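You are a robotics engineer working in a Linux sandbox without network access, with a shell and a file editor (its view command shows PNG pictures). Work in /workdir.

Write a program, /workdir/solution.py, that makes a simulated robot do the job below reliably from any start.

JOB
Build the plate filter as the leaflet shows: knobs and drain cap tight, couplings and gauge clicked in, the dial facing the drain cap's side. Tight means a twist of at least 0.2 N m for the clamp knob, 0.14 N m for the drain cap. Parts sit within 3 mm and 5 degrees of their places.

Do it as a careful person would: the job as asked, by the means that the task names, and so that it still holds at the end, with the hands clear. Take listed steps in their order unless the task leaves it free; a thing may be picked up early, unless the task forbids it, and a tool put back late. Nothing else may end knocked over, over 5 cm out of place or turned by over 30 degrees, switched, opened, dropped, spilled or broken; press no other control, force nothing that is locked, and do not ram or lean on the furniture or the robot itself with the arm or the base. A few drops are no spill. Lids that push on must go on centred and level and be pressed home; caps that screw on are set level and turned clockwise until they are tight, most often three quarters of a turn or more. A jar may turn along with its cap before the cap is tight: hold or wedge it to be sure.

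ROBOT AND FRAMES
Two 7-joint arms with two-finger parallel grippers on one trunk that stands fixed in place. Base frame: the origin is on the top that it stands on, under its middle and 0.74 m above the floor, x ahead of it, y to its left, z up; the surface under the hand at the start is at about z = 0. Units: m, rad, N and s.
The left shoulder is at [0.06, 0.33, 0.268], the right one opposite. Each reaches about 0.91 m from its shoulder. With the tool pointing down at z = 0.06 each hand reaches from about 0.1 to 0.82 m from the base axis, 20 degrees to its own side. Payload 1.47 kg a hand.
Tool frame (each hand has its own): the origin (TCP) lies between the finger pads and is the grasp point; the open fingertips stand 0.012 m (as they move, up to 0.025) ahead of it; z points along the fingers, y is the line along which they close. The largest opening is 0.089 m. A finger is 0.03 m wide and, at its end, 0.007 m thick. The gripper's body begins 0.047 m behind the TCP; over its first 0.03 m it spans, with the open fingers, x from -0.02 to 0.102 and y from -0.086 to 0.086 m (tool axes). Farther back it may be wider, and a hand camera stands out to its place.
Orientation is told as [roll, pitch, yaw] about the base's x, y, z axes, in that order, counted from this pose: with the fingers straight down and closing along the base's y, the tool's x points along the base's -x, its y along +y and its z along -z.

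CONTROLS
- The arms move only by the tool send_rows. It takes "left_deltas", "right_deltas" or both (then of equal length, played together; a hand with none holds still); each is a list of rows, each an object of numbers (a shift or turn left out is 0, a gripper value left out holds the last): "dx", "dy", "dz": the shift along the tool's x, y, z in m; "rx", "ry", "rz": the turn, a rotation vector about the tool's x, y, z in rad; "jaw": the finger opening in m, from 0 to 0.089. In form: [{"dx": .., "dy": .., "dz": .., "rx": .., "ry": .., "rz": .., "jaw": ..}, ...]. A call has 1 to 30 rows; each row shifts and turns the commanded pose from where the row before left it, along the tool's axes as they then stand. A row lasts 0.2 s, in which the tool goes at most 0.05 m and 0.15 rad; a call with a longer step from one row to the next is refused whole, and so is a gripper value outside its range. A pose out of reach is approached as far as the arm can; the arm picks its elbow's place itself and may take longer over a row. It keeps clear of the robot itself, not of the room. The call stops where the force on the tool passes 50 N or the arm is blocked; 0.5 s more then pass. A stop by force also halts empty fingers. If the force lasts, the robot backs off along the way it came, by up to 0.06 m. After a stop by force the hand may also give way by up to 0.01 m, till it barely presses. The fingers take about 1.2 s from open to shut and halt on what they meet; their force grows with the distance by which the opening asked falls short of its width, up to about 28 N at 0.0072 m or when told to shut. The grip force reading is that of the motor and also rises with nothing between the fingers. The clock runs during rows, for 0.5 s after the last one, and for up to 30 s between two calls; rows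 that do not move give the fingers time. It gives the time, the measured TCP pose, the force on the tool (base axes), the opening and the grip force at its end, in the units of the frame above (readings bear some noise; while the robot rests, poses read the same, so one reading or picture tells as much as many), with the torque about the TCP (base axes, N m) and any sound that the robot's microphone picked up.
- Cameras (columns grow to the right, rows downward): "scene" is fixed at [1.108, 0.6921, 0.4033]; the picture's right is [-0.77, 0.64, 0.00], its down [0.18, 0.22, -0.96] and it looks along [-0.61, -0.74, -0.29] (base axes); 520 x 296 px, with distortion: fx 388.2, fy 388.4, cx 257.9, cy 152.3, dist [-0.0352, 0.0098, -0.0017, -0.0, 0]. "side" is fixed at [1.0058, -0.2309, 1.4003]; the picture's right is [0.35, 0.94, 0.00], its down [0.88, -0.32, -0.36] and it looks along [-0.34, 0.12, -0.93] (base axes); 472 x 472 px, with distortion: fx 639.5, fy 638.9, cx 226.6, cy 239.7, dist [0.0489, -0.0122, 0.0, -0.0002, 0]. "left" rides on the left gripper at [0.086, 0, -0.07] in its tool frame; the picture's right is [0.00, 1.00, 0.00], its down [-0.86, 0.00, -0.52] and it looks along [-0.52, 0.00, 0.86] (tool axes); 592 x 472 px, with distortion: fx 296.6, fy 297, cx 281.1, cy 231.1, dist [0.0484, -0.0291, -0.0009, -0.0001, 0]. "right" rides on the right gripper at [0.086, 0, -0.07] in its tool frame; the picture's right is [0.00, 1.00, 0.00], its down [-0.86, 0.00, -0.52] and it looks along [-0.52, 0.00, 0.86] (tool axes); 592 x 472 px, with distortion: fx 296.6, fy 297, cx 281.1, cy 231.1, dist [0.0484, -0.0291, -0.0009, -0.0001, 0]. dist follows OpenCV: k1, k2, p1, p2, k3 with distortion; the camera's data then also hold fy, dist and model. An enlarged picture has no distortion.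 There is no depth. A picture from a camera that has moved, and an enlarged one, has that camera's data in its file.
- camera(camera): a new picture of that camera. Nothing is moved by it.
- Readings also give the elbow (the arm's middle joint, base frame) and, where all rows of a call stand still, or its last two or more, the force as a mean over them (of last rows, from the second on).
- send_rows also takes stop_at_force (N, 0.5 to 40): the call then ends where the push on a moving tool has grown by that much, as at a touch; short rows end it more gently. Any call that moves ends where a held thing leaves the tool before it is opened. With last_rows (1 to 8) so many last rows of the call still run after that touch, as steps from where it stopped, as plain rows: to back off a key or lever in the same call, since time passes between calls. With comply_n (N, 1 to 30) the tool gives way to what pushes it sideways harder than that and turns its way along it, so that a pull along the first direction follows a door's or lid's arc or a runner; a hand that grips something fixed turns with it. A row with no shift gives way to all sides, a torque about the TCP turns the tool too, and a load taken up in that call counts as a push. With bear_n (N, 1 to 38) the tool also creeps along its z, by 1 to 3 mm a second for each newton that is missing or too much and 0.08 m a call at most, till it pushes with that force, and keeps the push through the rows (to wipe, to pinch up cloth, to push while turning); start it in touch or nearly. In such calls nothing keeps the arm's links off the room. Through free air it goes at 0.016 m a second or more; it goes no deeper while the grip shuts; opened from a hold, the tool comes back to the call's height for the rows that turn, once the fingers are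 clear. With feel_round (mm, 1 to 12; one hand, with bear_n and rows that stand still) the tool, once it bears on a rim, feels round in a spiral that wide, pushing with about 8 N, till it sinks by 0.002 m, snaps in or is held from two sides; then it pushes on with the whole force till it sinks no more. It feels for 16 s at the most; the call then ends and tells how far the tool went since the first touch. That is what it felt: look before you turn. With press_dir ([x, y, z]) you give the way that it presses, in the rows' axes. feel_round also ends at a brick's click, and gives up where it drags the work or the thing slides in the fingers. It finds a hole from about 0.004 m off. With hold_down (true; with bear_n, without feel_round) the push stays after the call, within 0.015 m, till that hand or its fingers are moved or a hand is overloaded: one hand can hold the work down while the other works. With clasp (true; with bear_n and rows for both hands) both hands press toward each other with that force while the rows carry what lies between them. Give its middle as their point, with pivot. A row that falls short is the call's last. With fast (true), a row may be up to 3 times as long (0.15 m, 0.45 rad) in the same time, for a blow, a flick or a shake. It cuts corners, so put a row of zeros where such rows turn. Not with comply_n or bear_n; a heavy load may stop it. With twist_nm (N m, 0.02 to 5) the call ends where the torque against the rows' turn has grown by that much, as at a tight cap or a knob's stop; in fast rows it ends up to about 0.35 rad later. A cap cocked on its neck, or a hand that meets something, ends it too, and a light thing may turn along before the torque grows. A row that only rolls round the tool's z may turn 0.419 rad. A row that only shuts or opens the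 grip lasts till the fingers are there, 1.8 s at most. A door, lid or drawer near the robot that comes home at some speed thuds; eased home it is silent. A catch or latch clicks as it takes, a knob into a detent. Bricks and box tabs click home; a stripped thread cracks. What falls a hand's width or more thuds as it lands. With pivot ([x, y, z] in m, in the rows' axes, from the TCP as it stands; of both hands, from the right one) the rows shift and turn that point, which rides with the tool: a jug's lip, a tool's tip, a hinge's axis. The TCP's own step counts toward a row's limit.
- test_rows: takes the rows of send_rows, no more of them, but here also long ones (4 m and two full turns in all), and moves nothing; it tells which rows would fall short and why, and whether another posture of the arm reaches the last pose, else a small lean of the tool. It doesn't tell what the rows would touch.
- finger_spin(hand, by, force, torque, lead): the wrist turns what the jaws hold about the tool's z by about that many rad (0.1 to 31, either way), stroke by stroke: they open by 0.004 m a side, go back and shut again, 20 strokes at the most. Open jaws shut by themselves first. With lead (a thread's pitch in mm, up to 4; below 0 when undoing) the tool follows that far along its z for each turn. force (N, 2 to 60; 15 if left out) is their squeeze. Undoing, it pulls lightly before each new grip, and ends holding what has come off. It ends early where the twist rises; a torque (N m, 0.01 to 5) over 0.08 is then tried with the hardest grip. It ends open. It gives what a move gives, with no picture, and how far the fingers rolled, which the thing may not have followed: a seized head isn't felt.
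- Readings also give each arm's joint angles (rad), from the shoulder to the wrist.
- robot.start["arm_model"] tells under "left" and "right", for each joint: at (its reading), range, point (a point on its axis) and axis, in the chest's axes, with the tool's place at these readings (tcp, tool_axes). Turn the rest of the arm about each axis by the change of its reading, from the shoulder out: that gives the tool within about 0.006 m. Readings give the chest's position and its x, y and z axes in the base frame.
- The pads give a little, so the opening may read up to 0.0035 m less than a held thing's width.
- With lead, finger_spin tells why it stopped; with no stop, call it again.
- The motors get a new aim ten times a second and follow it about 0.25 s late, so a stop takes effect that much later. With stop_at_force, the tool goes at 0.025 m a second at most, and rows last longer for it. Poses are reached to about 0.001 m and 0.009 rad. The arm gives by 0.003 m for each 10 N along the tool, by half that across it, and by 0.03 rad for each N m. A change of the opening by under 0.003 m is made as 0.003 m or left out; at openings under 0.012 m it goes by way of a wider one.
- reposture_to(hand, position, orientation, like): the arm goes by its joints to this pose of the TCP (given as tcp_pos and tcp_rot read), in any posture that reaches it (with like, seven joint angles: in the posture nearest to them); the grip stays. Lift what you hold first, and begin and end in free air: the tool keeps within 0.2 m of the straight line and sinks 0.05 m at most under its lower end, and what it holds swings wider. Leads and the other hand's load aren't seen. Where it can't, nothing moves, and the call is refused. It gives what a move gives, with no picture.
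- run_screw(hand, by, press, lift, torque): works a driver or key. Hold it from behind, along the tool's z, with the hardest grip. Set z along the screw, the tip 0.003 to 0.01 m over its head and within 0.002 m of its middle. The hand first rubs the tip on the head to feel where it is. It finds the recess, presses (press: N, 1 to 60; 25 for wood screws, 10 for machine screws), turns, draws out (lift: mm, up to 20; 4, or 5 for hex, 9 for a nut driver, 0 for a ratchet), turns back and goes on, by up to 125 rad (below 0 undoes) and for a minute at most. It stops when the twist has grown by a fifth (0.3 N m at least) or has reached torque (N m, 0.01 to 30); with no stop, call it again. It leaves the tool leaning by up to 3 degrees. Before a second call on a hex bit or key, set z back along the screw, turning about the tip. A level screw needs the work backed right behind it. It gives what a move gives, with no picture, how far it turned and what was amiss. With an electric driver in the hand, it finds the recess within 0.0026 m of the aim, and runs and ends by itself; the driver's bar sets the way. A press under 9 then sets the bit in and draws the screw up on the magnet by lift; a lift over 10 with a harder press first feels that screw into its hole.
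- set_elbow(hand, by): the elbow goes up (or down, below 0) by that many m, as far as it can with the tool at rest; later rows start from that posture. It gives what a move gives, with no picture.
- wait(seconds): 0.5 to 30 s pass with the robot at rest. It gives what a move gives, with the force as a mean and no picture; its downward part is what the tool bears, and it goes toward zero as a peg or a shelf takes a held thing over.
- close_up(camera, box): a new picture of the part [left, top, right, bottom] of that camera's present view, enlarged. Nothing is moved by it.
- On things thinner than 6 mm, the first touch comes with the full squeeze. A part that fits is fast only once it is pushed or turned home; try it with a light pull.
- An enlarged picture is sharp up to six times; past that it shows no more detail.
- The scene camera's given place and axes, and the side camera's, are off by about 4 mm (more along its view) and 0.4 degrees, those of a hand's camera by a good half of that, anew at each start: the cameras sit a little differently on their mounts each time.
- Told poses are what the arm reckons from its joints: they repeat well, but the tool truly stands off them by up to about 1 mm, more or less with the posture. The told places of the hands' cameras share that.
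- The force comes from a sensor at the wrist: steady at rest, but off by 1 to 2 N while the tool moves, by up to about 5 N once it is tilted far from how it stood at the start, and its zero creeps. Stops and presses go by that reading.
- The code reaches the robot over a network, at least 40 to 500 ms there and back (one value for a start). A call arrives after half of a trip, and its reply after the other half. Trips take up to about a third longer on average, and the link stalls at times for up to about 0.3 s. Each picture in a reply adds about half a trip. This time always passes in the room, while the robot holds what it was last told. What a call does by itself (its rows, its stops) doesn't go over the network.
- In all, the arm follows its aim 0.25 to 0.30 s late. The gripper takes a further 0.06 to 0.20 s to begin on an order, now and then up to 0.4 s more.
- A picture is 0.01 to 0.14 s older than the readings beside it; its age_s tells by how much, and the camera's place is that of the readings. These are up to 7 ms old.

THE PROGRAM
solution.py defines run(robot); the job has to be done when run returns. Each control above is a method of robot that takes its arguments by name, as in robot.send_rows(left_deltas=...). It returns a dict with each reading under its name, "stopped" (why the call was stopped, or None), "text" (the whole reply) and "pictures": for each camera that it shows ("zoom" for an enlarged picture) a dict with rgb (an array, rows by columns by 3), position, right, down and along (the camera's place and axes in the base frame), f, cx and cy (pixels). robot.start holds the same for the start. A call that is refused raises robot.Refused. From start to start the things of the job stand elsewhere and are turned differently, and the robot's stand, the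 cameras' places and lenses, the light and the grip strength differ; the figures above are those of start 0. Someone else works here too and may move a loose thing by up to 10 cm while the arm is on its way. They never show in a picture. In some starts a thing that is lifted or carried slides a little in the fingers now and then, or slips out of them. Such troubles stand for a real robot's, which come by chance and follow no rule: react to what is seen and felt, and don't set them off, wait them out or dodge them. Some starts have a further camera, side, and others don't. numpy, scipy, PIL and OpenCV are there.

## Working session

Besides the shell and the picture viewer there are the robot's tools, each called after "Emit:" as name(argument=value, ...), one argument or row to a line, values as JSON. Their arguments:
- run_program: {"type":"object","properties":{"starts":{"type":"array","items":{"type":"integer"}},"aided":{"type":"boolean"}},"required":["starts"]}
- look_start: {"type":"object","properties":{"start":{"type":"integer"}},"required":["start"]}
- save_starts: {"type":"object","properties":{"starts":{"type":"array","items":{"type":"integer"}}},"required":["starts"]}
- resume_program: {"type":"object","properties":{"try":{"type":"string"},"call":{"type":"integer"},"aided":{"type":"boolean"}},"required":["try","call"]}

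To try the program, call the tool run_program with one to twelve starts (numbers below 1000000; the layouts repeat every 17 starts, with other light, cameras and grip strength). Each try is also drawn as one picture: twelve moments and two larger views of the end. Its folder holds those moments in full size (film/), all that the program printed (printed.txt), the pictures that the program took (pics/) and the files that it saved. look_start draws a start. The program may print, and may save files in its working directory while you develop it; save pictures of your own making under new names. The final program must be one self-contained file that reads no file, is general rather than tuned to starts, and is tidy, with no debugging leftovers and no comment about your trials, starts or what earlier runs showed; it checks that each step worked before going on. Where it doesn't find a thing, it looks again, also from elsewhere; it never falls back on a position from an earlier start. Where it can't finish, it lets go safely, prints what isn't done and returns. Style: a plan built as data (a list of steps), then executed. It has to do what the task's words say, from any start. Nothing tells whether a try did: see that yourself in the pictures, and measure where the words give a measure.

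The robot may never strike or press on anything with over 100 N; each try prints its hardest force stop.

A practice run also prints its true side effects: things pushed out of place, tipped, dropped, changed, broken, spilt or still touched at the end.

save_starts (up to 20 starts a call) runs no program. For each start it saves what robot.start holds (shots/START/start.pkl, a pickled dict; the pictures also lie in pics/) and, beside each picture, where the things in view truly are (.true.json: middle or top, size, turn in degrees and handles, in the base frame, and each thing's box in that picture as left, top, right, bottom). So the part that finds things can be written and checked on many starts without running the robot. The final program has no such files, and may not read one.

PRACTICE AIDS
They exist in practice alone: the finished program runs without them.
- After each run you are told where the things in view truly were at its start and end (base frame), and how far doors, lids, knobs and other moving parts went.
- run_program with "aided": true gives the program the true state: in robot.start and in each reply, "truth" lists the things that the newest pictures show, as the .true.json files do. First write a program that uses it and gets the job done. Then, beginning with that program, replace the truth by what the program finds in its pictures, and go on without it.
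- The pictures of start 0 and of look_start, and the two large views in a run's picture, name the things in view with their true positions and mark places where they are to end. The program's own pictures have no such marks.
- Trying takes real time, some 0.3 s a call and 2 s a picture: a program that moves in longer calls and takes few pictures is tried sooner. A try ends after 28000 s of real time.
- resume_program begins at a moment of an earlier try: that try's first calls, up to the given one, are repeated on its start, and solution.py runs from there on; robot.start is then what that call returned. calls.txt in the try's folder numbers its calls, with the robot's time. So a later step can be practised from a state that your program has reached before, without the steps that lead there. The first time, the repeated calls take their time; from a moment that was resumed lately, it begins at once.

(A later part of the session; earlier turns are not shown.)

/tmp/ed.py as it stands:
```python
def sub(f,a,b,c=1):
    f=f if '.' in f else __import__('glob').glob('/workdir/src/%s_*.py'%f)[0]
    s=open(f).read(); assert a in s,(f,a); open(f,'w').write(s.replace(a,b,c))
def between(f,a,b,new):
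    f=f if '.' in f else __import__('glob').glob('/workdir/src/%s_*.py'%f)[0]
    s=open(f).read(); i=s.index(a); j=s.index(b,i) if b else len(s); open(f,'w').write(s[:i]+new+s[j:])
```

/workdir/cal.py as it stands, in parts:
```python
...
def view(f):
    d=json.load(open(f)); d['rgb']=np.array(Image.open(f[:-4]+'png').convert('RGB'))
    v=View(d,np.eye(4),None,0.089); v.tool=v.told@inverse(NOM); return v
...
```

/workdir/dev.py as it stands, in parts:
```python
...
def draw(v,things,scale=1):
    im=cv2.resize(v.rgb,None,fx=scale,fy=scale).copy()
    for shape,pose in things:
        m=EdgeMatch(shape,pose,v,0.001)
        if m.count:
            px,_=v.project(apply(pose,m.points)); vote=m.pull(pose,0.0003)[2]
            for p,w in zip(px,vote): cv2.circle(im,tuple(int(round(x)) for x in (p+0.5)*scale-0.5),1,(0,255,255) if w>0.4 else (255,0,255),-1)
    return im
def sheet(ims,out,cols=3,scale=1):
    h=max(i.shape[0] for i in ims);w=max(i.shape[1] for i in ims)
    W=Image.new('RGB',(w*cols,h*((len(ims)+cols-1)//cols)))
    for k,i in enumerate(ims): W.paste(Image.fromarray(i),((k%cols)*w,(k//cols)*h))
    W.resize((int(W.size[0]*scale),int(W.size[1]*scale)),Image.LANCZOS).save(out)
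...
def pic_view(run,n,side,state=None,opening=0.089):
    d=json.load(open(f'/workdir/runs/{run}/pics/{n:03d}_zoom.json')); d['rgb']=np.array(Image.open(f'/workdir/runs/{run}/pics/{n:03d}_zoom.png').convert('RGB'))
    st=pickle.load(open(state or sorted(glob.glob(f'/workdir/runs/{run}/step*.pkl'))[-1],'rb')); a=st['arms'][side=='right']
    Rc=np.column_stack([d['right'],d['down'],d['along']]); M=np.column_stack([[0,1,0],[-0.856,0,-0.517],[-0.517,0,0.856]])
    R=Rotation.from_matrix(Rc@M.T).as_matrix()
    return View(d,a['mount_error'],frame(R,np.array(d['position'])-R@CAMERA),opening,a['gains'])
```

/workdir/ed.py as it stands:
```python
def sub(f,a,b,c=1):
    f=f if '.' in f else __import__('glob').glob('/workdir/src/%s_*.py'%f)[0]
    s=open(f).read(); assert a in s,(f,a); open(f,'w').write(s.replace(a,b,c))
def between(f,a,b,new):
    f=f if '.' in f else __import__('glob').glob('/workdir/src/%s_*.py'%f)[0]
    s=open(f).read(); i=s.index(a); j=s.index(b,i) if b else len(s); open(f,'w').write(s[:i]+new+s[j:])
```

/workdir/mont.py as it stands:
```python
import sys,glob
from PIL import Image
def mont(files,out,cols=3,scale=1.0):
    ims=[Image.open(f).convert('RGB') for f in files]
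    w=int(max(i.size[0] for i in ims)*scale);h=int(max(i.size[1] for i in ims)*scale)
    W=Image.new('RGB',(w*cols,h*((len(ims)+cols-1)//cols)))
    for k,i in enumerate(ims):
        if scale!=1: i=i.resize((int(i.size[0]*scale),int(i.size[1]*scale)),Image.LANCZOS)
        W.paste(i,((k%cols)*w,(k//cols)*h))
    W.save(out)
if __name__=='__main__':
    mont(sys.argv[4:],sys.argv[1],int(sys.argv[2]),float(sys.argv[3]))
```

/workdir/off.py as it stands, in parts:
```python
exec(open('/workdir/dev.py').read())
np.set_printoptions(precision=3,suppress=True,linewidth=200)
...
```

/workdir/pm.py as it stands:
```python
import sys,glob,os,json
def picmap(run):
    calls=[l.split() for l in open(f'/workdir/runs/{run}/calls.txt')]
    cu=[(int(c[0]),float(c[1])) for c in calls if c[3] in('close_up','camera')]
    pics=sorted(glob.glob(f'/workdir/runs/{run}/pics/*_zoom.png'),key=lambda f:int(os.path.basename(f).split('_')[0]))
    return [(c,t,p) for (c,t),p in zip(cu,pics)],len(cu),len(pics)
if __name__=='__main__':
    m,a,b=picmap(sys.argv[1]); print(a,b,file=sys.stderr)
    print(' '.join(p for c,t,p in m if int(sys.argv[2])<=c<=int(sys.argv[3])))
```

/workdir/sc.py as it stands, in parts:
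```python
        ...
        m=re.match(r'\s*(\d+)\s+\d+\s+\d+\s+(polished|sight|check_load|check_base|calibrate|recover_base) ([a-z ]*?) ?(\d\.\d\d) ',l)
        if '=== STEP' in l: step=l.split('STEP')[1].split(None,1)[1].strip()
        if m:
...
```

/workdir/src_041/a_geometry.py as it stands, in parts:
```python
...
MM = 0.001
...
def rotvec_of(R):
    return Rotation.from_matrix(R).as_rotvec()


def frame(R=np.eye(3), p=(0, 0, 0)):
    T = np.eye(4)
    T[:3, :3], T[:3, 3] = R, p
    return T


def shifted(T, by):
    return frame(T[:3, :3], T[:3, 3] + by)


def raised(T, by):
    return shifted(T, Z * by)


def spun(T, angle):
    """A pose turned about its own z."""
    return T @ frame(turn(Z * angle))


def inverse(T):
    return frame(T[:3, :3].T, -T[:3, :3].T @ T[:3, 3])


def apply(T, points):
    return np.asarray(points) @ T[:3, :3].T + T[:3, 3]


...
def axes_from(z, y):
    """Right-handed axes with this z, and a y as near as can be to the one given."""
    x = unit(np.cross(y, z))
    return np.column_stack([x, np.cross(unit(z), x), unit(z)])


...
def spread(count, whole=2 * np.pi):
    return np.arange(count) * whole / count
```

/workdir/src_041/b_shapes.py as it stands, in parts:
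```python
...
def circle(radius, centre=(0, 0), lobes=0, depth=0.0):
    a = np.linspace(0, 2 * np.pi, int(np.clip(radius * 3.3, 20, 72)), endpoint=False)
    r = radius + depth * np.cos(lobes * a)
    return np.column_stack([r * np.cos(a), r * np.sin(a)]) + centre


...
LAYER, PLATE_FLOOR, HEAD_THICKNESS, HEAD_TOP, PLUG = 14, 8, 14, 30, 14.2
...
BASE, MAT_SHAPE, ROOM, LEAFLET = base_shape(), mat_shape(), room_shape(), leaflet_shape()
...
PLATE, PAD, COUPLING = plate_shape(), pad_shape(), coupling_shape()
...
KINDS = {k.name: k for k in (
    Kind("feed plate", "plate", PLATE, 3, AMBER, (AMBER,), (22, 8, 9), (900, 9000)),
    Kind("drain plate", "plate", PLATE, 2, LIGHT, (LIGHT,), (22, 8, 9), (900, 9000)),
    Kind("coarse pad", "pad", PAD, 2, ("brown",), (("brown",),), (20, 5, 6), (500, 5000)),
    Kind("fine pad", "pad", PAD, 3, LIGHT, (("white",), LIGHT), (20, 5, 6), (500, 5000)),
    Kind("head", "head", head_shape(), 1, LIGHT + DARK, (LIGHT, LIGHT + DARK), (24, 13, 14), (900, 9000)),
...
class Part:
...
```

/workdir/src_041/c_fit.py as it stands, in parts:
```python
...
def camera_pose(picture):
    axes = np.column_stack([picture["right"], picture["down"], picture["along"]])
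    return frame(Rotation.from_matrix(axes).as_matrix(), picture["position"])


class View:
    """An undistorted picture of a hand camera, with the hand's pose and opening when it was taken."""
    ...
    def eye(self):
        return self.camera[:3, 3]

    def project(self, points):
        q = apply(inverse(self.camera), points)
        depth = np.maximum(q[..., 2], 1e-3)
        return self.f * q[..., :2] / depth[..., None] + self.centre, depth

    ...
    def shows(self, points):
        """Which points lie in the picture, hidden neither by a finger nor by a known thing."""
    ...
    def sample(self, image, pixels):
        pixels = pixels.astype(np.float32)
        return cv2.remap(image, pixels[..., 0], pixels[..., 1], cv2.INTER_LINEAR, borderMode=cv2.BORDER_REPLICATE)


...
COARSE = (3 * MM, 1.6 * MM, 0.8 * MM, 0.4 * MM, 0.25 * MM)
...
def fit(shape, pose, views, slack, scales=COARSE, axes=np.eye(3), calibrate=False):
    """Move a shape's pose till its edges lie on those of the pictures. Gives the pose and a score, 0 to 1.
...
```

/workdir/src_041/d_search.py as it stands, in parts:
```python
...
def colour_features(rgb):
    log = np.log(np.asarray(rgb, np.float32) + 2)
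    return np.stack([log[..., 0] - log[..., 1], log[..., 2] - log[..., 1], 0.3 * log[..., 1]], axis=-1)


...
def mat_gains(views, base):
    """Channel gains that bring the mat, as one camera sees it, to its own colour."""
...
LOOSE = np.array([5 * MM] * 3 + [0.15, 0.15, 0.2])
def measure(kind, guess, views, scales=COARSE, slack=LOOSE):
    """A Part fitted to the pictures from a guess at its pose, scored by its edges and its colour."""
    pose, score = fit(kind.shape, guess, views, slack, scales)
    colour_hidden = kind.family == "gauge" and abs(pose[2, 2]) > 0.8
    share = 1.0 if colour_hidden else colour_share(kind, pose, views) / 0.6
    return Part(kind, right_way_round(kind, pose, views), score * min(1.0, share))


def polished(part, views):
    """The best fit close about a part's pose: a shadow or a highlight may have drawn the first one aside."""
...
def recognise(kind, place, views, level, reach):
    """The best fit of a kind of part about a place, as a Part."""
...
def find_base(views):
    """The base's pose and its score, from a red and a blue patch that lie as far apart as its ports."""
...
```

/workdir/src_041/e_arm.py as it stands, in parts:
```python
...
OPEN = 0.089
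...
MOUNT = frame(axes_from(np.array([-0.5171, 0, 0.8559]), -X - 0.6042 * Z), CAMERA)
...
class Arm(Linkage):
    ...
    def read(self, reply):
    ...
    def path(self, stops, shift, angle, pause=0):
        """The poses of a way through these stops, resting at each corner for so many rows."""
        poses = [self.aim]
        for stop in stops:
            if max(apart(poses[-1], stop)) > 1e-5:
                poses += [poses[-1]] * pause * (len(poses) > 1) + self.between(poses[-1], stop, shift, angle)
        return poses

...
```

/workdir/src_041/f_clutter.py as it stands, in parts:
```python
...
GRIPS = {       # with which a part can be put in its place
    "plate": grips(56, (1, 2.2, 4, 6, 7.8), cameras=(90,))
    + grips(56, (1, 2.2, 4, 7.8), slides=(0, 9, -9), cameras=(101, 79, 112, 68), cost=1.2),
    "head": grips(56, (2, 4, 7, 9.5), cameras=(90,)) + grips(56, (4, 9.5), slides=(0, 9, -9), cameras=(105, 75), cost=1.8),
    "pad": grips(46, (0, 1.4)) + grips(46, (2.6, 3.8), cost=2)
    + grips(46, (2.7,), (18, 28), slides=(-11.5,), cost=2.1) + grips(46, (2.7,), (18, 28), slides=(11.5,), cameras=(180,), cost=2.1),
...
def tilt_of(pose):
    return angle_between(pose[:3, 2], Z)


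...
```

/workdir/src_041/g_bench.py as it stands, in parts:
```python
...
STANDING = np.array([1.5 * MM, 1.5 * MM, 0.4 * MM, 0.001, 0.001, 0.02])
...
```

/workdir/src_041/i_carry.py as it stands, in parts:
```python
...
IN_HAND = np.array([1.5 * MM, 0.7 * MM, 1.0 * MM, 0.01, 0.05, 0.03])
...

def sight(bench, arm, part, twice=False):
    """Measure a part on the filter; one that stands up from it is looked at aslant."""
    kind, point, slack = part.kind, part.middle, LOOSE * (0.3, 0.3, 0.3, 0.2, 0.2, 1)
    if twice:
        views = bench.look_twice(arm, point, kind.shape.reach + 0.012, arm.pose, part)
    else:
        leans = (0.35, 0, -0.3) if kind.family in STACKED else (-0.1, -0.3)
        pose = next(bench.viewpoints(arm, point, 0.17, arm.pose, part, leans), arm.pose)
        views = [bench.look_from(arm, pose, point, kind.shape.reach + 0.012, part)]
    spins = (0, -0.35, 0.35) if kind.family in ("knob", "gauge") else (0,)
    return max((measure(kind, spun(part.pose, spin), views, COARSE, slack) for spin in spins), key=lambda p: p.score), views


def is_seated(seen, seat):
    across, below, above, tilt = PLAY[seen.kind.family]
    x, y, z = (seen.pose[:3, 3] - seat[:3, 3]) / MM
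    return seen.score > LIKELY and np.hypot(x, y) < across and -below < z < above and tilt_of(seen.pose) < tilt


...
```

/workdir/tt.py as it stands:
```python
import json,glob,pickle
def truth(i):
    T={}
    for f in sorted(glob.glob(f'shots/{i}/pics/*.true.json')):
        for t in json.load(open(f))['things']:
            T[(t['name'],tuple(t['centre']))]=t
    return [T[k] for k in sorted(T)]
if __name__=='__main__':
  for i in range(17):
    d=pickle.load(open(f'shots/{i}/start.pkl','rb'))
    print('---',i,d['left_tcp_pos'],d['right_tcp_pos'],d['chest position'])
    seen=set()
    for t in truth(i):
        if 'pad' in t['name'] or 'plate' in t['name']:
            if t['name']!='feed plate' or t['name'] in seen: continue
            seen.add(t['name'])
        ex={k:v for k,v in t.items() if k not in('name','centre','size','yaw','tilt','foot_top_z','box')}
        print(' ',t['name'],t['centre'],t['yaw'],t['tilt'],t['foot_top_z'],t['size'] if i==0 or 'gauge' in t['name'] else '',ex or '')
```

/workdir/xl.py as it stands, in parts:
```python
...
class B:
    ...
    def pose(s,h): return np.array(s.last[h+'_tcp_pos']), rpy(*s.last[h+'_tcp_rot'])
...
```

```bash
cd /workdir && cat > ds.py <<'E'
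exec(open('/workdir/dev.py').read())
import json,re
from pm import picmap
np.set_printoptions(precision=3,suppress=True,linewidth=200)
def view_of(png,mount=np.eye(4),gains=1.0):
    d=json.load(open(png[:-3]+'json')); d={k:(np.array(v) if isinstance(v,list) else v) for k,v in d.items()}; d['rgb']=np.array(Image.open(png).convert('RGB'))
    return View(d,mount,camera_pose(d)@inverse(MOUNT),OPEN,gains)
def dataset():
    out=[]
    for run in sorted(os.listdir('/workdir/runs')):
        if not re.match('03[67]|040',run): continue
        m={c:p for c,t,p in picmap(run)[0]}; step=0; arm=0
        for l in open(f'/workdir/runs/{run}/dbg.txt'):
            if '=== STEP' in l: step=int(l.split('STEP')[1].split()[0])
            if r:=re.search(r'ROUTE .* pick ([lr])',l): arm='lr'.index(r[1])
            if 1<=step<=10 and (r:=re.match(r'\s*(\d+).*sight (\w+ \w+) ([\d.]+) .*nv 1',l)):
                f=f'/workdir/runs/{run}/step{step+1:02d}.pkl'
                if not os.path.exists(f) or int(r[1]) not in m: continue
                st=pickle.load(open(f,'rb'))
                if st['calls']!=int(r[1]): continue
                out.append((run,step,r[2],m[int(r[1])],st,arm))
    return out
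def load(e):
    run,step,name,png,st,arm=e
    v=view_of(png,st['arms'][arm]['mount_error'],st['arms'][arm]['gains'])
    built=[Part(KINDS[n],p,s) for n,p,s in st['built']]
    plate=[p for p in built if p.kind.family=='plate'][-1]
    v.in_the_way=[(BASE,st['base'])]+[(p.kind.shape,p.pose) for p in built if p.pose[2,3]<plate.pose[2,3]+0.004]
    return v,plate,built,st
E
cat > t2.py <<'E'
exec(open('/workdir/ds.py').read())
D=dataset(); print(len(D)); pickle.dump(D,open('ds.pkl','wb'))
import collections
prof=collections.defaultdict(list)
R=np.arange(0.5,27,0.1); A=spread(120)
for e in D:
    if e[1]%2==0: continue
    v,plate,built,st=load(e)
    pts=np.array([[(r*np.cos(a),r*np.sin(a),8) for a in A] for r in R])*MM
    px=v.project(apply(plate.pose,pts))[0]
    g=v.sample(np.log(v.rgb.astype(np.float32).mean(2)+5),px)
    p=np.median(g,1); prof[e[2]].append(p-np.median(p[:200]))
for k,p in prof.items():
    p=np.array(p); m=p.mean(0); print(k,len(p)); print(' '.join('%.1f:%.0f'%(r,x*100) for r,x in list(zip(R,m))[::2]))
E
python t2.py
```

```text
332
feed plate 106
0.5:1 0.7:1 0.9:1 1.1:1 1.3:1 1.5:1 1.7:1 1.9:1 2.1:1 2.3:1 2.5:1 2.7:1 2.9:1 3.1:1 3.3:1 3.5:1 3.7:1 3.9:1 4.1:1 4.3:0 4.5:-1 4.7:-1 4.9:-1 5.1:-2 5.3:-1 5.5:-0 5.7:0 5.9:1 6.1:1 6.3:1 6.5:1 6.7:1 6.9:1 7.1:1 7.3:0 7.5:0 7.7:0 7.9:0 8.1:0 8.3:0 8.5:0 8.7:0 8.9:0 9.1:0 9.3:-0 9.5:-2 9.7:-2 9.9:-2 10.1:-2 10.3:-2 10.5:-1 10.7:-0 10.9:0 11.1:0 11.3:0 11.5:0 11.7:0 11.9:0 12.1:0 12.3:0 12.5:0 12.7:0 12.9:0 13.1:0 13.3:0 13.5:0 13.7:0 13.9:0 14.1:-0 14.3:-1 14.5:-3 14.7:-3 14.9:-2 15.1:-3 15.3:-3 15.5:-1 15.7:-1 15.9:-0 16.1:-0 16.3:-0 16.5:-0 16.7:-0 16.9:-1 17.1:-1 17.3:-1 17.5:-1 17.7:-1 17.9:-1 18.1:-1 18.3:-1 18.5:-1 18.7:-1 18.9:-1 19.1:-2 19.3:-3 19.5:-5 19.7:-5 19.9:-4 20.1:-6 20.3:-6 20.5:-4 20.7:-4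 20.9:-4 21.1:-5 21.3:-5 21.5:-6 21.7:-7 21.9:-8 22.1:-9 22.3:-11 22.5:-13 22.7:-15 22.9:-17 23.1:-20 23.3:-22 23.5:-25 23.7:-27 23.9:-29 24.1:-29 24.3:-28 24.5:-26 24.7:-24 24.9:-22 25.1:-19 25.3:-16 25.5:-14 25.7:-10 25.9:-4 26.1:-0 26.3:1 26.5:1 26.7:1 26.9:-0
drain plate 71
0.5:1 0.7:1 0.9:1 1.1:1 1.3:1 1.5:1 1.7:1 1.9:1 2.1:1 2.3:1 2.5:1 2.7:1 2.9:1 3.1:1 3.3:1 3.5:1 3.7:1 3.9:1 4.1:1 4.3:0 4.5:-0 4.7:-1 4.9:-1 5.1:-1 5.3:-1 5.5:-0 5.7:0 5.9:0 6.1:1 6.3:1 6.5:1 6.7:1 6.9:1 7.1:0 7.3:0 7.5:0 7.7:0 7.9:0 8.1:0 8.3:0 8.5:0 8.7:0 8.9:0 9.1:0 9.3:-0 9.5:-1 9.7:-1 9.9:-1 10.1:-2 10.3:-1 10.5:-1 10.7:-0 10.9:0 11.1:0 11.3:0 11.5:0 11.7:0 11.9:0 12.1:0 12.3:0 12.5:0 12.7:0 12.9:0 13.1:0 13.3:0 13.5:0 13.7:0 13.9:-0 14.1:-0 14.3:-1 14.5:-2 14.7:-2 14.9:-2 15.1:-2 15.3:-2 15.5:-1 15.7:-1 15.9:-0 16.1:-0 16.3:-0 16.5:-0 16.7:-1 16.9:-1 17.1:-1 17.3:-1 17.5:-1 17.7:-1 17.9:-1 18.1:-1 18.3:-1 18.5:-1 18.7:-1 18.9:-2 19.1:-2 19.3:-3 19.5:-4 19.7:-4 19.9:-4 20.1:-5 20.3:-5 20.5:-4 20.7:-4 20.9:-4 21.1:-5 21.3:-5 21.5:-6 21.7:-7 21.9:-8 22.1:-9 22.3:-11 22.5:-13 22.7:-15 22.9:-17 23.1:-19 23.3:-21 23.5:-22 23.7:-23 23.9:-24 24.1:-22 24.3:-21 24.5:-20 24.7:-18 24.9:-17 25.1:-16 25.3:-15 25.5:-14 25.7:-10 25.9:-7 26.1:-4 26.3:-1 26.5:-0 26.7:-0 26.9:-1
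```

```bash
cd /workdir && cat > t3.py <<'E'
exec(open('/workdir/ds.py').read())
D=pickle.load(open('ds.pkl','rb'))
import collections
res=collections.defaultdict(list)
PADS={1:'coarse pad',2:'coarse pad',3:'fine pad',4:'fine pad',5:'fine pad'}
def tint(v,pose,pts):
    p=apply(pose,np.array(pts)*MM); p=p[v.shows(p)]
    c=np.median(v.sample(v.rgb,v.project(p)[0][None])[0],axis=0).astype(float)
    return c
for e in D:
    v,plate,built,st=load(e); layer=(e[1]+1)//2; kind=KINDS[PADS[layer]]
    seat=raised(plate.pose,8*MM)
    seen=measure(kind,seat,[v],COARSE,LOOSE*(0.3,0.3,0.3,0.2,0.2,1))
    v.in_the_way=[(BASE,st['base'])]
    a=tint(v,plate.pose,[(x,y,12) for r in(4,8,12) for x,y in circle(r)])
    b=tint(v,plate.pose,[(x,s*y,8.2) for s in(-1,1) for x in(-12,-9,9,12) for y in(32,34,36)])
    d=np.log(a[2]/a[1])-np.log(b[2]/b[1]); dr=np.log(a[0]/a[1])-np.log(b[0]/b[1])
    res[(layer,'pad' if e[1]%2==0 else 'bare')].append((seen.score,is_seated(seen,seat),d,dr,a.max(),b.max()))
for k in sorted(res):
    r=np.array(res[k],float); print(k,len(r),'seated %d'%r[:,1].sum(),'score',np.percentile(r[:,0],[0,50,100]),'b/g',np.percentile(r[:,2],[0,5,50,95,100]),'r/g',np.percentile(r[:,3],[0,50,100]),'max',r[:,4].max())
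E
python t3.py
```

```text
(1, 'bare') 36 seated 0 score [0.005 0.011 0.015] b/g [-0.132 -0.119 -0.079  0.031  0.067] r/g [-0.035  0.001  0.024] max 255.0
(1, 'pad') 31 seated 31 score [0.619 0.812 0.898] b/g [0.064 0.069 0.129 0.355 0.372] r/g [-0.303 -0.252 -0.214] max 198.0
(2, 'bare') 36 seated 0 score [0. 0. 0.] b/g [-0.011 -0.005  0.003  0.012  0.025] r/g [-0.024 -0.003  0.007] max 254.0
(2, 'pad') 26 seated 26 score [0.674 0.774 0.885] b/g [-0.394 -0.378 -0.348 -0.325 -0.314] r/g [0.24  0.269 0.288] max 162.0
(3, 'bare') 35 seated 0 score [0. 0. 0.] b/g [-0.114 -0.103 -0.073 -0.025  0.039] r/g [-0.042  0.     0.022] max 254.0
(3, 'pad') 33 seated 33 score [0.716 0.877 0.968] b/g [0.266 0.275 0.346 0.621 0.667] r/g [-0.534 -0.485 -0.446] max 230.0
(4, 'bare') 35 seated 28 score [0.347 0.405 0.521] b/g [-0.01  -0.006  0.003  0.016  0.038] r/g [-0.06  -0.001  0.009] max 255.0
(4, 'pad') 32 seated 32 score [0.601 0.82  0.975] b/g [-0.151 -0.146 -0.129 -0.106 -0.103] r/g [0.015 0.031 0.049] max 236.0
(5, 'bare') 35 seated 0 score [0. 0. 0.] b/g [-0.111 -0.1   -0.07  -0.049  0.042] r/g [-0.018 -0.003  0.011] max 254.0
(5, 'pad') 33 seated 33 score [0.819 0.912 0.99 ] b/g [0.278 0.286 0.36  0.631 0.665] r/g [-0.533 -0.488 -0.454] max 223.0
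```

```bash
cd /workdir && python - <<'E'
from ed import *
sub('i','''def sight(bench, arm, part, twice=False):
    """Measure a part on the filter; one that stands up from it is looked at aslant."""
''','''def tint(view, points):
    """The hue and saturation of a stretch of surface, or None if it is hidden."""
    pixels = view.project(points[view.shows(points)])[0]
    return np.median(colour_features(view.sample(view.rgb, pixels[None])[0]), axis=0)[:2] if len(pixels) > 5 else None


def is_bare(plate, views):
    """Whether a plate's hollow has the tint of its ears. Edges don't tell: a bare hollow's are much like a pad's."""
    hollow = np.array([(x, y, LAYER - 2) for radius in (4, 8, 12) for x, y in circle(radius)]) * MM
    ear = np.array(list(itertools.product((-12, -9, 9, 12), (32, 34, 36), [PLATE_FLOOR]))) * MM
    pairs = [[tint(view, apply(plate.pose, points)) for points in (hollow, ear * (1, side, 1))] for view in views for side in (-1, 1)]
    contrasts = [np.linalg.norm(a - b) for a, b in pairs if a is not None and b is not None]
    return bool(contrasts) and np.mean(contrasts) < 0.055


def sight(bench, arm, part, twice=False):
    """Measure a part on the filter; one that stands up from it is looked at aslant. Gives it and the views that may show it."""
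''')
sub('i','''    spins = (0, -0.35, 0.35) if kind.family in ("knob", "gauge") else (0,)
    return max(''','''    if kind.family == "pad" and is_bare([p for p in bench.built if p.kind.family == "plate"][-1], views):
        return Part(kind, part.pose), []
    spins = (0, -0.35, 0.35) if kind.family in ("knob", "gauge") else (0,)
    return max(''')
E
cat > t4.py <<'E'
exec(open('/workdir/ds.py').read())
D=pickle.load(open('ds.pkl','rb'))
import collections
res=collections.defaultdict(list)
hollow = np.array([(x, y, LAYER - 2) for radius in (4, 8, 12) for x, y in circle(radius)]) * MM
ear = np.array(list(itertools.product((-12, -9, 9, 12), (32, 34, 36), [PLATE_FLOOR]))) * MM
def con(plate,views):
    pairs = [[tint(view, apply(plate.pose, points)) for points in (hollow, ear * (1, side, 1))] for view in views for side in (-1, 1)]
    return [np.linalg.norm(a - b) for a, b in pairs if a is not None and b is not None]
for e in D:
    v,plate,built,st=load(e); layer=(e[1]+1)//2
    c=con(plate,[v])
    res[(layer,'pad' if e[1]%2==0 else 'bare')].append((len(c),np.mean(c) if c else -1,is_bare(plate,[v])))
for k in sorted(res):
    r=np.array(res[k],float); print(k,len(r),'n',np.bincount(r[:,0].astype(int)),'bare %d'%r[:,2].sum(),np.percentile(r[:,1],[0,5,50,95,100]))
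plate=Part(KINDS['drain plate'],frame(p=(0.4995,-0.0295,0.0805)))
V=[view_of(f'/workdir/runs/041_start1004/pics/{n}_zoom.png') for n in(533,537,540)]
for v in V: print(con(plate,[v]))
E
python t4.py
```

```text
(1, 'bare') 36 n [ 0  0 36] bare 0 [0.069 0.07  0.093 0.111 0.133]
(1, 'pad') 31 n [ 0 25  6] bare 0 [0.227 0.231 0.27  0.461 0.505]
(2, 'bare') 36 n [ 0  0 36] bare 36 [0.002 0.002 0.004 0.017 0.027]
(2, 'pad') 26 n [ 0 25  1] bare 0 [0.399 0.4   0.425 0.442 0.45 ]
(3, 'bare') 35 n [ 0  0 35] bare 0 [0.063 0.075 0.09  0.123 0.148]
(3, 'pad') 33 n [ 0 30  3] bare 0 [0.512 0.514 0.584 0.799 0.831]
(4, 'bare') 35 n [ 0  0 35] bare 35 [0.001 0.002 0.005 0.022 0.05 ]
(4, 'pad') 32 n [ 0 23  9] bare 0 [0.103 0.107 0.132 0.144 0.145]
(5, 'bare') 35 n [ 0  0 35] bare 0 [0.073 0.078 0.095 0.129 0.159]
(5, 'pad') 33 n [ 0 21 12] bare 0 [0.517 0.529 0.583 0.762 0.824]
[np.float32(0.035667513), np.float32(0.0410844)]
[np.float32(0.008921313)]
[np.float32(0.0023922995)]
```

```bash
cd /workdir && python - <<'E'
from ed import *
sub('i','(32, 34, 36), [PLATE_FLOOR]','(29, 32, 35), [PLATE_FLOOR]')
sub('i','np.mean(contrasts) < 0.055','np.mean(contrasts) < 0.07')
E
sed -i 's/(32, 34, 36)/(29, 32, 35)/' t4.py; cat >> t4.py <<'E'
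NEXT={1:'drain plate',2:'feed plate',3:'drain plate',4:'feed plate',5:'head'}
res=collections.defaultdict(list)
for e in D:
    if e[1]%2: continue
    v,plate,built,st=load(e); layer=e[1]//2; seat=raised(plate.pose,14*MM); kind=KINDS[NEXT[layer]]
    v.in_the_way=[(BASE,st['base'])]
    seen=measure(kind,seat,[v],COARSE,LOOSE*(0.3,0.3,0.3,0.2,0.2,1))
    res[layer].append((seen.score,is_seated(seen,seat),(seen.pose[2,3]-seat[2,3])*1000))
for k in sorted(res):
    r=np.array(res[k],float); print(k,len(r),'seated',r[:,1].sum(),np.percentile(r[:,0],[0,50,100]),np.percentile(r[:,2],[0,50,100]))
E
python t4.py; awk '$2>225 && $2<460' runs/041_start1009/calls.txt | awk '{printf "%s:%d:%s ", $1,$2,substr($4,1,1)}'
```

```text
(1, 'bare') 36 n [ 0  0 36] bare 0 [0.071 0.073 0.09  0.108 0.116]
(1, 'pad') 31 n [ 0 15 16] bare 0 [0.226 0.239 0.274 0.442 0.47 ]
(2, 'bare') 36 n [ 0  0 36] bare 36 [0.002 0.002 0.005 0.017 0.031]
(2, 'pad') 26 n [ 0 22  4] bare 0 [0.397 0.4   0.424 0.44  0.45 ]
(3, 'bare') 35 n [ 0  0 35] bare 0 [0.073 0.075 0.09  0.117 0.144]
(3, 'pad') 33 n [ 0 23 10] bare 0 [0.51  0.522 0.583 0.782 0.826]
(4, 'bare') 35 n [ 0  0 35] bare 35 [0.001 0.002 0.005 0.024 0.051]
(4, 'pad') 32 n [ 0 10 22] bare 0 [0.105 0.109 0.132 0.14  0.141]
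(5, 'bare') 35 n [ 0  0 35] bare 0 [0.076 0.078 0.094 0.128 0.147]
(5, 'pad') 33 n [ 0 15 18] bare 0 [0.512 0.527 0.59  0.737 0.819]
[np.float32(0.036136687), np.float32(0.04136627)]
[np.float32(0.003826409), np.float32(0.006421418)]
[np.float32(0.011847044), np.float32(0.0011288868)]
1 31 seated 0.0 [0.001 0.008 0.024] [-3.905 -1.989 -0.827]
2 26 seated 0.0 [0.245 0.299 0.416] [-3.865 -2.288 -0.737]
3 33 seated 0.0 [0.227 0.293 0.381] [-3.779 -2.688 -0.621]
4 32 seated 0.0 [0.    0.    0.002] [-4.267 -3.037 -1.473]
5 33 seated 0.0 [0.117 0.173 0.214] [-1.343 -0.18   1.243]
176:226:s 177:227:w 178:228:c 179:230:s 180:231:s 181:232:s 182:233:s 183:235:s 184:237:s 185:238:s 186:238:t 187:243:s 188:244:w 189:244:c 190:244:c 191:245:s 192:246:w 193:247:c 194:248:s 195:249:w 196:249:c 197:250:s 198:251:w 199:251:c 200:253:s 201:254:s 202:256:s 203:257:s 204:259:s 205:260:s 206:261:w 207:261:c 208:262:t 209:264:s 210:265:w 211:266:c 212:266:t 213:268:s 214:269:w 215:270:c 216:270:t 217:274:s 218:275:w 219:275:c 220:275:t 221:278:s 222:279:w 223:279:c 224:282:s 225:283:w 226:284:s 227:287:s 228:289:s 229:290:s 230:291:t 231:294:s 232:295:w 233:295:c 234:295:c 235:296:s 236:298:w 237:298:c 238:299:s 239:300:w 240:300:c 241:301:s 242:302:w 243:302:c 244:309:s 245:310:s 246:311:s 247:312:s 248:313:s 249:314:s 250:316:s 251:316:s 252:318:s 253:319:s 254:320:s 255:321:s 256:322:s 257:323:s 258:324:s 259:326:s 260:327:s 261:328:s 262:329:s 263:330:s 264:331:s 265:332:s 266:333:s 267:335:s 268:336:s 269:339:s 270:340:w 271:340:c 272:340:c 273:341:s 274:342:w 275:342:c 276:343:s 277:345:w 278:345:c 279:346:s 280:347:w 281:347:c 282:354:s 283:355:s 284:356:s 285:357:s 286:358:s 287:359:s 288:361:s 289:361:s 290:363:s 291:364:s 292:365:s 293:366:s 294:367:s 295:368:s 296:369:s 297:370:s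 298:371:s 299:372:s 300:373:s 301:374:s 302:376:s 303:377:s 304:378:s 305:379:s 306:381:s 307:383:s 308:385:w 309:385:c 310:385:c 311:386:s 312:387:w 313:387:c 314:388:s 315:389:w 316:390:c 317:391:s 318:392:w 319:392:c 320:399:s 321:400:s 322:401:s 323:402:s 324:403:s 325:404:s 326:405:s 327:406:s 328:408:s 329:409:s 330:410:s 331:411:s 332:412:s 333:413:s 334:414:s 335:415:s 336:416:s 337:417:s 338:418:s 339:420:s 340:421:s 341:422:s 342:423:s 343:424:s 344:425:s 345:428:s 346:428:t 347:432:s 348:433:s 349:434:w 350:436:r 351:437:s 352:441:s 353:444:s 354:446:s 355:447:s 356:448:t 357:451:s 358:453:w 359:453:c 360:453:t 361:456:s 362:457:w 363:457:c 
```

```bash
cd /workdir && F=$(python pm.py 041_start1009 215 365); echo $F | wc -w; python - $F <<'E'
import sys,json
for f in sys.argv[1:]:
    d=json.load(open(f[:-3]+'json')); print(f[-12:],d['position'],d['right'],d['along'])
E
python mont.py v/b.png 5 0.6 $F
```

```text
20
246_zoom.png [0.5041, -0.021, 0.2129] [0.9999, -0.0108, -0.0028] [-0.0081, -0.5255, -0.8508]
250_zoom.png [0.7248, -0.2172, 0.1564] [0.4976, -0.8674, 0.0057] [-0.6486, -0.3764, -0.6616]
254_zoom.png [0.6364, -0.2107, 0.1808] [1.0, -0.0048, -0.0058] [-0.0074, -0.5232, -0.8522]
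265_zoom.png [0.5017, 0.0067, 0.2329] [1.0, 0.0001, -0.0] [0.0001, -0.5217, -0.8532]
266_zoom.png [0.5017, 0.0067, 0.2329] [1.0, 0.0001, 0.0001] [0.0001, -0.5217, -0.8532]
269_zoom.png [0.502, 0.007, 0.2332] [0.9999, -0.0143, 0.001] [-0.0064, -0.5109, -0.8596]
273_zoom.png [0.5016, 0.0075, 0.2318] [1.0, -0.0056, 0.0002] [-0.0027, -0.5217, -0.8531]
276_zoom.png [0.502, 0.0068, 0.2333] [1.0, -0.0055, -0.0056] [-0.0077, -0.516, -0.8565]
306_zoom.png [0.5021, 0.0054, 0.2316] [1.0, -0.0101, 0.0005] [-0.0048, -0.5178, -0.8555]
307_zoom.png [0.5021, 0.0054, 0.2317] [1.0, -0.0101, 0.0005] [-0.0048, -0.5178, -0.8555]
310_zoom.png [0.5019, 0.0077, 0.2327] [1.0, -0.0098, 0.0007] [-0.0045, -0.5177, -0.8556]
313_zoom.png [0.5017, 0.0064, 0.2324] [1.0, -0.01, 0.0005] [-0.0046, -0.518, -0.8554]
316_zoom.png [0.5022, 0.008, 0.2319] [0.9999, -0.0099, -0.0062] [-0.0104, -0.5227, -0.8525]
346_zoom.png [0.5021, 0.0068, 0.2317] [1.0, -0.0089, -0.003] [-0.0072, -0.5188, -0.8549]
347_zoom.png [0.5021, 0.0069, 0.2317] [1.0, -0.0089, -0.003] [-0.0072, -0.5188, -0.8549]
350_zoom.png [0.5022, 0.0067, 0.2324] [1.0, -0.0088, -0.003] [-0.0072, -0.5188, -0.8549]
353_zoom.png [0.5021, 0.0074, 0.2324] [0.9998, -0.0174, -0.0034] [-0.0119, -0.5188, -0.8548]
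356_zoom.png [0.5016, 0.0085, 0.2328] [1.0, -0.0088, 0.0028] [-0.0022, -0.5245, -0.8514]
399_zoom.png [0.6949, -0.4126, 0.1806] [-0.0111, -0.9999, 0.0015] [-0.517, 0.0046, -0.856]
403_zoom.png [0.6383, -0.3541, 0.1803] [0.9999, -0.0166, -0.0018] [-0.01, -0.5182, -0.8553]186 186
```

View /workdir/v/b.png

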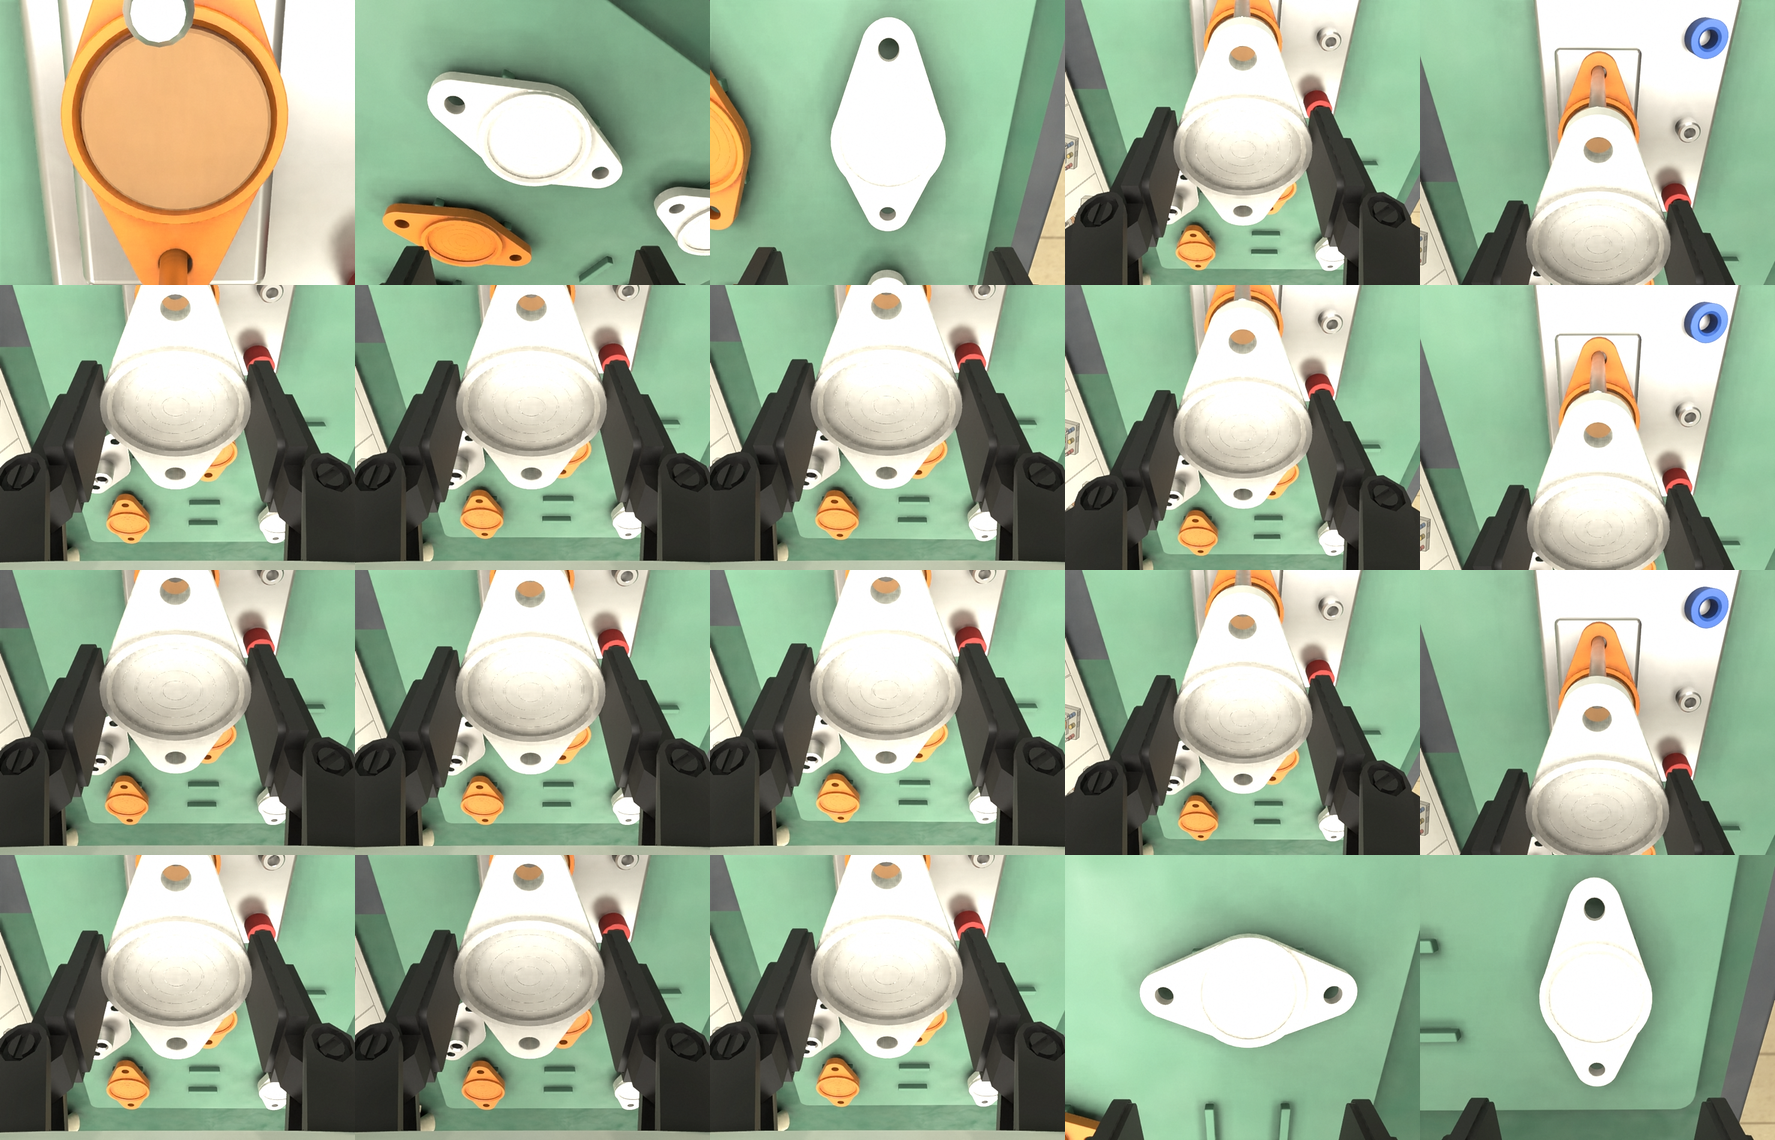

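```bash
cd /workdir && cp src_041/i_carry.py src/i_carry.py && cat > t5.py <<'E'
exec(open('/workdir/ds.py').read())
run='041_start1009'
m=picmap(run)[0]
for c,t,p in m[:34]:
    d=json.load(open(p[:-3]+'json')); print(c,t,p[-12:],d['position'],d['f'])
E
python t5.py
```

```text
10 17.0 012_zoom.png [0.5285, 0.0308, 0.4101] 430.5
11 17.2 013_zoom.png [0.5285, 0.0308, 0.4101] 520.8
12 17.5 014_zoom.png [0.5285, 0.0308, 0.4101] 514.5
18 26.5 022_zoom.png [0.4669, 0.0182, 0.3179] 555.0
22 30.1 026_zoom.png [0.3888, -0.1257, 0.3013] 549.7
27 35.2 032_zoom.png [0.5873, 0.0432, 0.306] 549.2
31 39.8 037_zoom.png [0.4893, -0.1807, 0.3186] 553.2
35 44.3 042_zoom.png [0.5545, 0.063, 0.3013] 549.2
42 51.6 050_zoom.png [0.4098, -0.0726, 0.3164] 553.1
46 56.1 055_zoom.png [0.5299, 0.0681, 0.3678] 520.8
47 56.3 056_zoom.png [0.5299, 0.0681, 0.3678] 514.5
51 59.3 060_zoom.png [0.5295, 0.1985, 0.3674] 520.8
52 59.5 061_zoom.png [0.5295, 0.1985, 0.3674] 514.5
56 62.5 066_zoom.png [0.529, 0.3285, 0.3678] 520.8
57 62.7 067_zoom.png [0.529, 0.3285, 0.3678] 514.5
67 77.0 079_zoom.png [0.4126, -0.1002, 0.3178] 553.2
74 84.4 087_zoom.png [0.5206, -0.2226, 0.302] 551.5
82 92.1 097_zoom.png [0.431, 0.0219, 0.3056] 549.2
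86 96.0 102_zoom.png [0.6068, -0.149, 0.3185] 555.0
90 99.6 106_zoom.png [0.4008, -0.0029, 0.3019] 551.0
94 103.4 111_zoom.png [0.4769, -0.1846, 0.3165] 552.8
98 108.2 116_zoom.png [0.532, -0.0601, 0.3687] 520.8
99 108.4 117_zoom.png [0.532, -0.0601, 0.3687] 514.5
103 112.0 121_zoom.png [0.5326, -0.1896, 0.3687] 520.8
104 112.3 122_zoom.png [0.5326, -0.1896, 0.3687] 514.5
108 115.1 127_zoom.png [0.5324, -0.3196, 0.3686] 520.8
109 115.3 128_zoom.png [0.5324, -0.3197, 0.3686] 514.5
114 124.0 134_zoom.png [0.5332, -0.4487, 0.3691] 520.8
115 124.2 135_zoom.png [0.5332, -0.4487, 0.3691] 514.5
119 155.8 140_zoom.png [0.5948, -0.4143, 0.1809] 539.0
123 160.4 145_zoom.png [0.5376, -0.3562, 0.1807] 537.6
132 173.9 155_zoom.png [0.5028, 0.0065, 0.2355] 462.1
133 174.1 156_zoom.png [0.5028, 0.0065, 0.2354] 511.5
136 176.4 159_zoom.png [0.5008, 0.0088, 0.234] 500.1
```

```bash
cd /workdir && cat > t5.py <<'E'
exec(open('/workdir/ds.py').read())
def fp(T): return '(%.2f %.2f %.2f|t%.2f y%.2f)'%(*(T[:3,3]*1000),np.degrees(tilt_of(T)),np.degrees(np.arctan2(T[1,1],T[0,1]))-90)
P='/workdir/runs/041_start1009/pics/%03d_zoom.png'
base,s=find_base([view_of(P%n) for n in(12,13,14)]); base=frame(axes_from(Z,base[:3,1]),(*base[:2,3],0.008))
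for ns in((22,26,32,37,42,50),(79,87,97,102,106,111)):
    views=[view_of(P%n) for n in ns]; tr=[]
    for spin, shift in ((0, 0), (-0.012, 0), (0.012, 0), (0, 2.5 * MM), (0, -2.5 * MM)):
        for view in views: view.camera = view.told
        b, score = fit(BASE, shifted(spun(base, spin), X * shift), views, STANDING, COARSE, calibrate=True)
        tr.append((score,b,inverse(views[0].told)@views[0].camera))
    score,base,mount=max(tr,key=lambda t:t[0]); print(score,fp(base),mount[:3,3]*1000,np.degrees(rotvec_of(mount[:3,:3])))
gains=mat_gains(views,base)
ims=[]
for a,b in((265,266),(306,307),(346,347)):
    v=view_of(P%a,mount); v.opening=0.056
    g=GRIPS['plate'][0]; guess=v.tool@inverse(g.tool)
    for sl in (IN_HAND,3*IN_HAND):
        pose,sc=fit(PLATE,guess,[v],sl,COARSE,axes_from(guess[:3,2],v.tool[:3,1])); print(a,'plate %.2f'%sc,fp(pose),'guess',fp(guess))
    w=view_of(P%b,mount); w.opening=0.056; w.in_the_way=[(PLATE,pose),(PLATE,raised(base,0.0297)),(PAD,raised(base,0.0377))]
    bb,sc=fit(BASE,base,[w],STANDING,COARSE[1:]); print(b,'base %.2f'%sc,fp(bb))
    ims+=[draw(v,[(PLATE,pose)]),draw(w,[(BASE,bb)])]
V=[view_of(P%n,mount,gains) for n in(250,254)]
p=polished(recognise(KINDS['drain plate'],np.array([0.635,-0.27,0.02]),V,0.015,0.014),V); print(p.score,fp(p.pose))
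ims=ims[:2]+[draw(v,[(PLATE,p.pose)]) for v in V]
sheet(ims,'v/b.png',2,1.3)
E
python t5.py
```

```text
0.7597215350663936 (500.58 -79.86 7.17|t0.06 y0.11) [ 1.383  1.908 -3.87 ] [-0.368  0.132 -0.083]
0.5793161371773529 (501.28 -79.01 7.98|t0.32 y0.08) [0.079 1.859 3.516] [ 0.073 -0.014 -0.388]
265 plate 0.42 (501.79 -80.22 140.88|t1.12 y0.35) guess (501.71 -79.50 139.88|t0.31 y0.01)
265 plate 0.40 (501.59 -80.08 140.44|t2.68 y0.59) guess (501.71 -79.50 139.88|t0.31 y0.01)
266 base 0.85 (500.92 -79.70 7.42|t0.30 y-0.09)
306 plate 0.38 (501.34 -81.44 137.12|t2.91 y-0.19) guess (501.28 -80.37 138.19|t0.06 y-0.58)
306 plate 0.40 (501.32 -81.81 136.51|t3.40 y-0.12) guess (501.28 -80.37 138.19|t0.06 y-0.58)
307 base 0.84 (501.10 -79.67 7.22|t0.31 y-0.12)
346 plate 0.41 (501.16 -79.90 139.18|t1.03 y-0.05) guess (501.05 -79.08 138.40|t0.21 y-0.51)
346 plate 0.39 (500.93 -80.01 138.51|t3.10 y0.02) guess (501.05 -79.08 138.40|t0.21 y-0.51)
347 base 0.85 (500.96 -79.43 7.39|t0.30 y-0.13)
0.5583344870130549 (636.28 -269.88 16.40|t0.26 y0.03)
```

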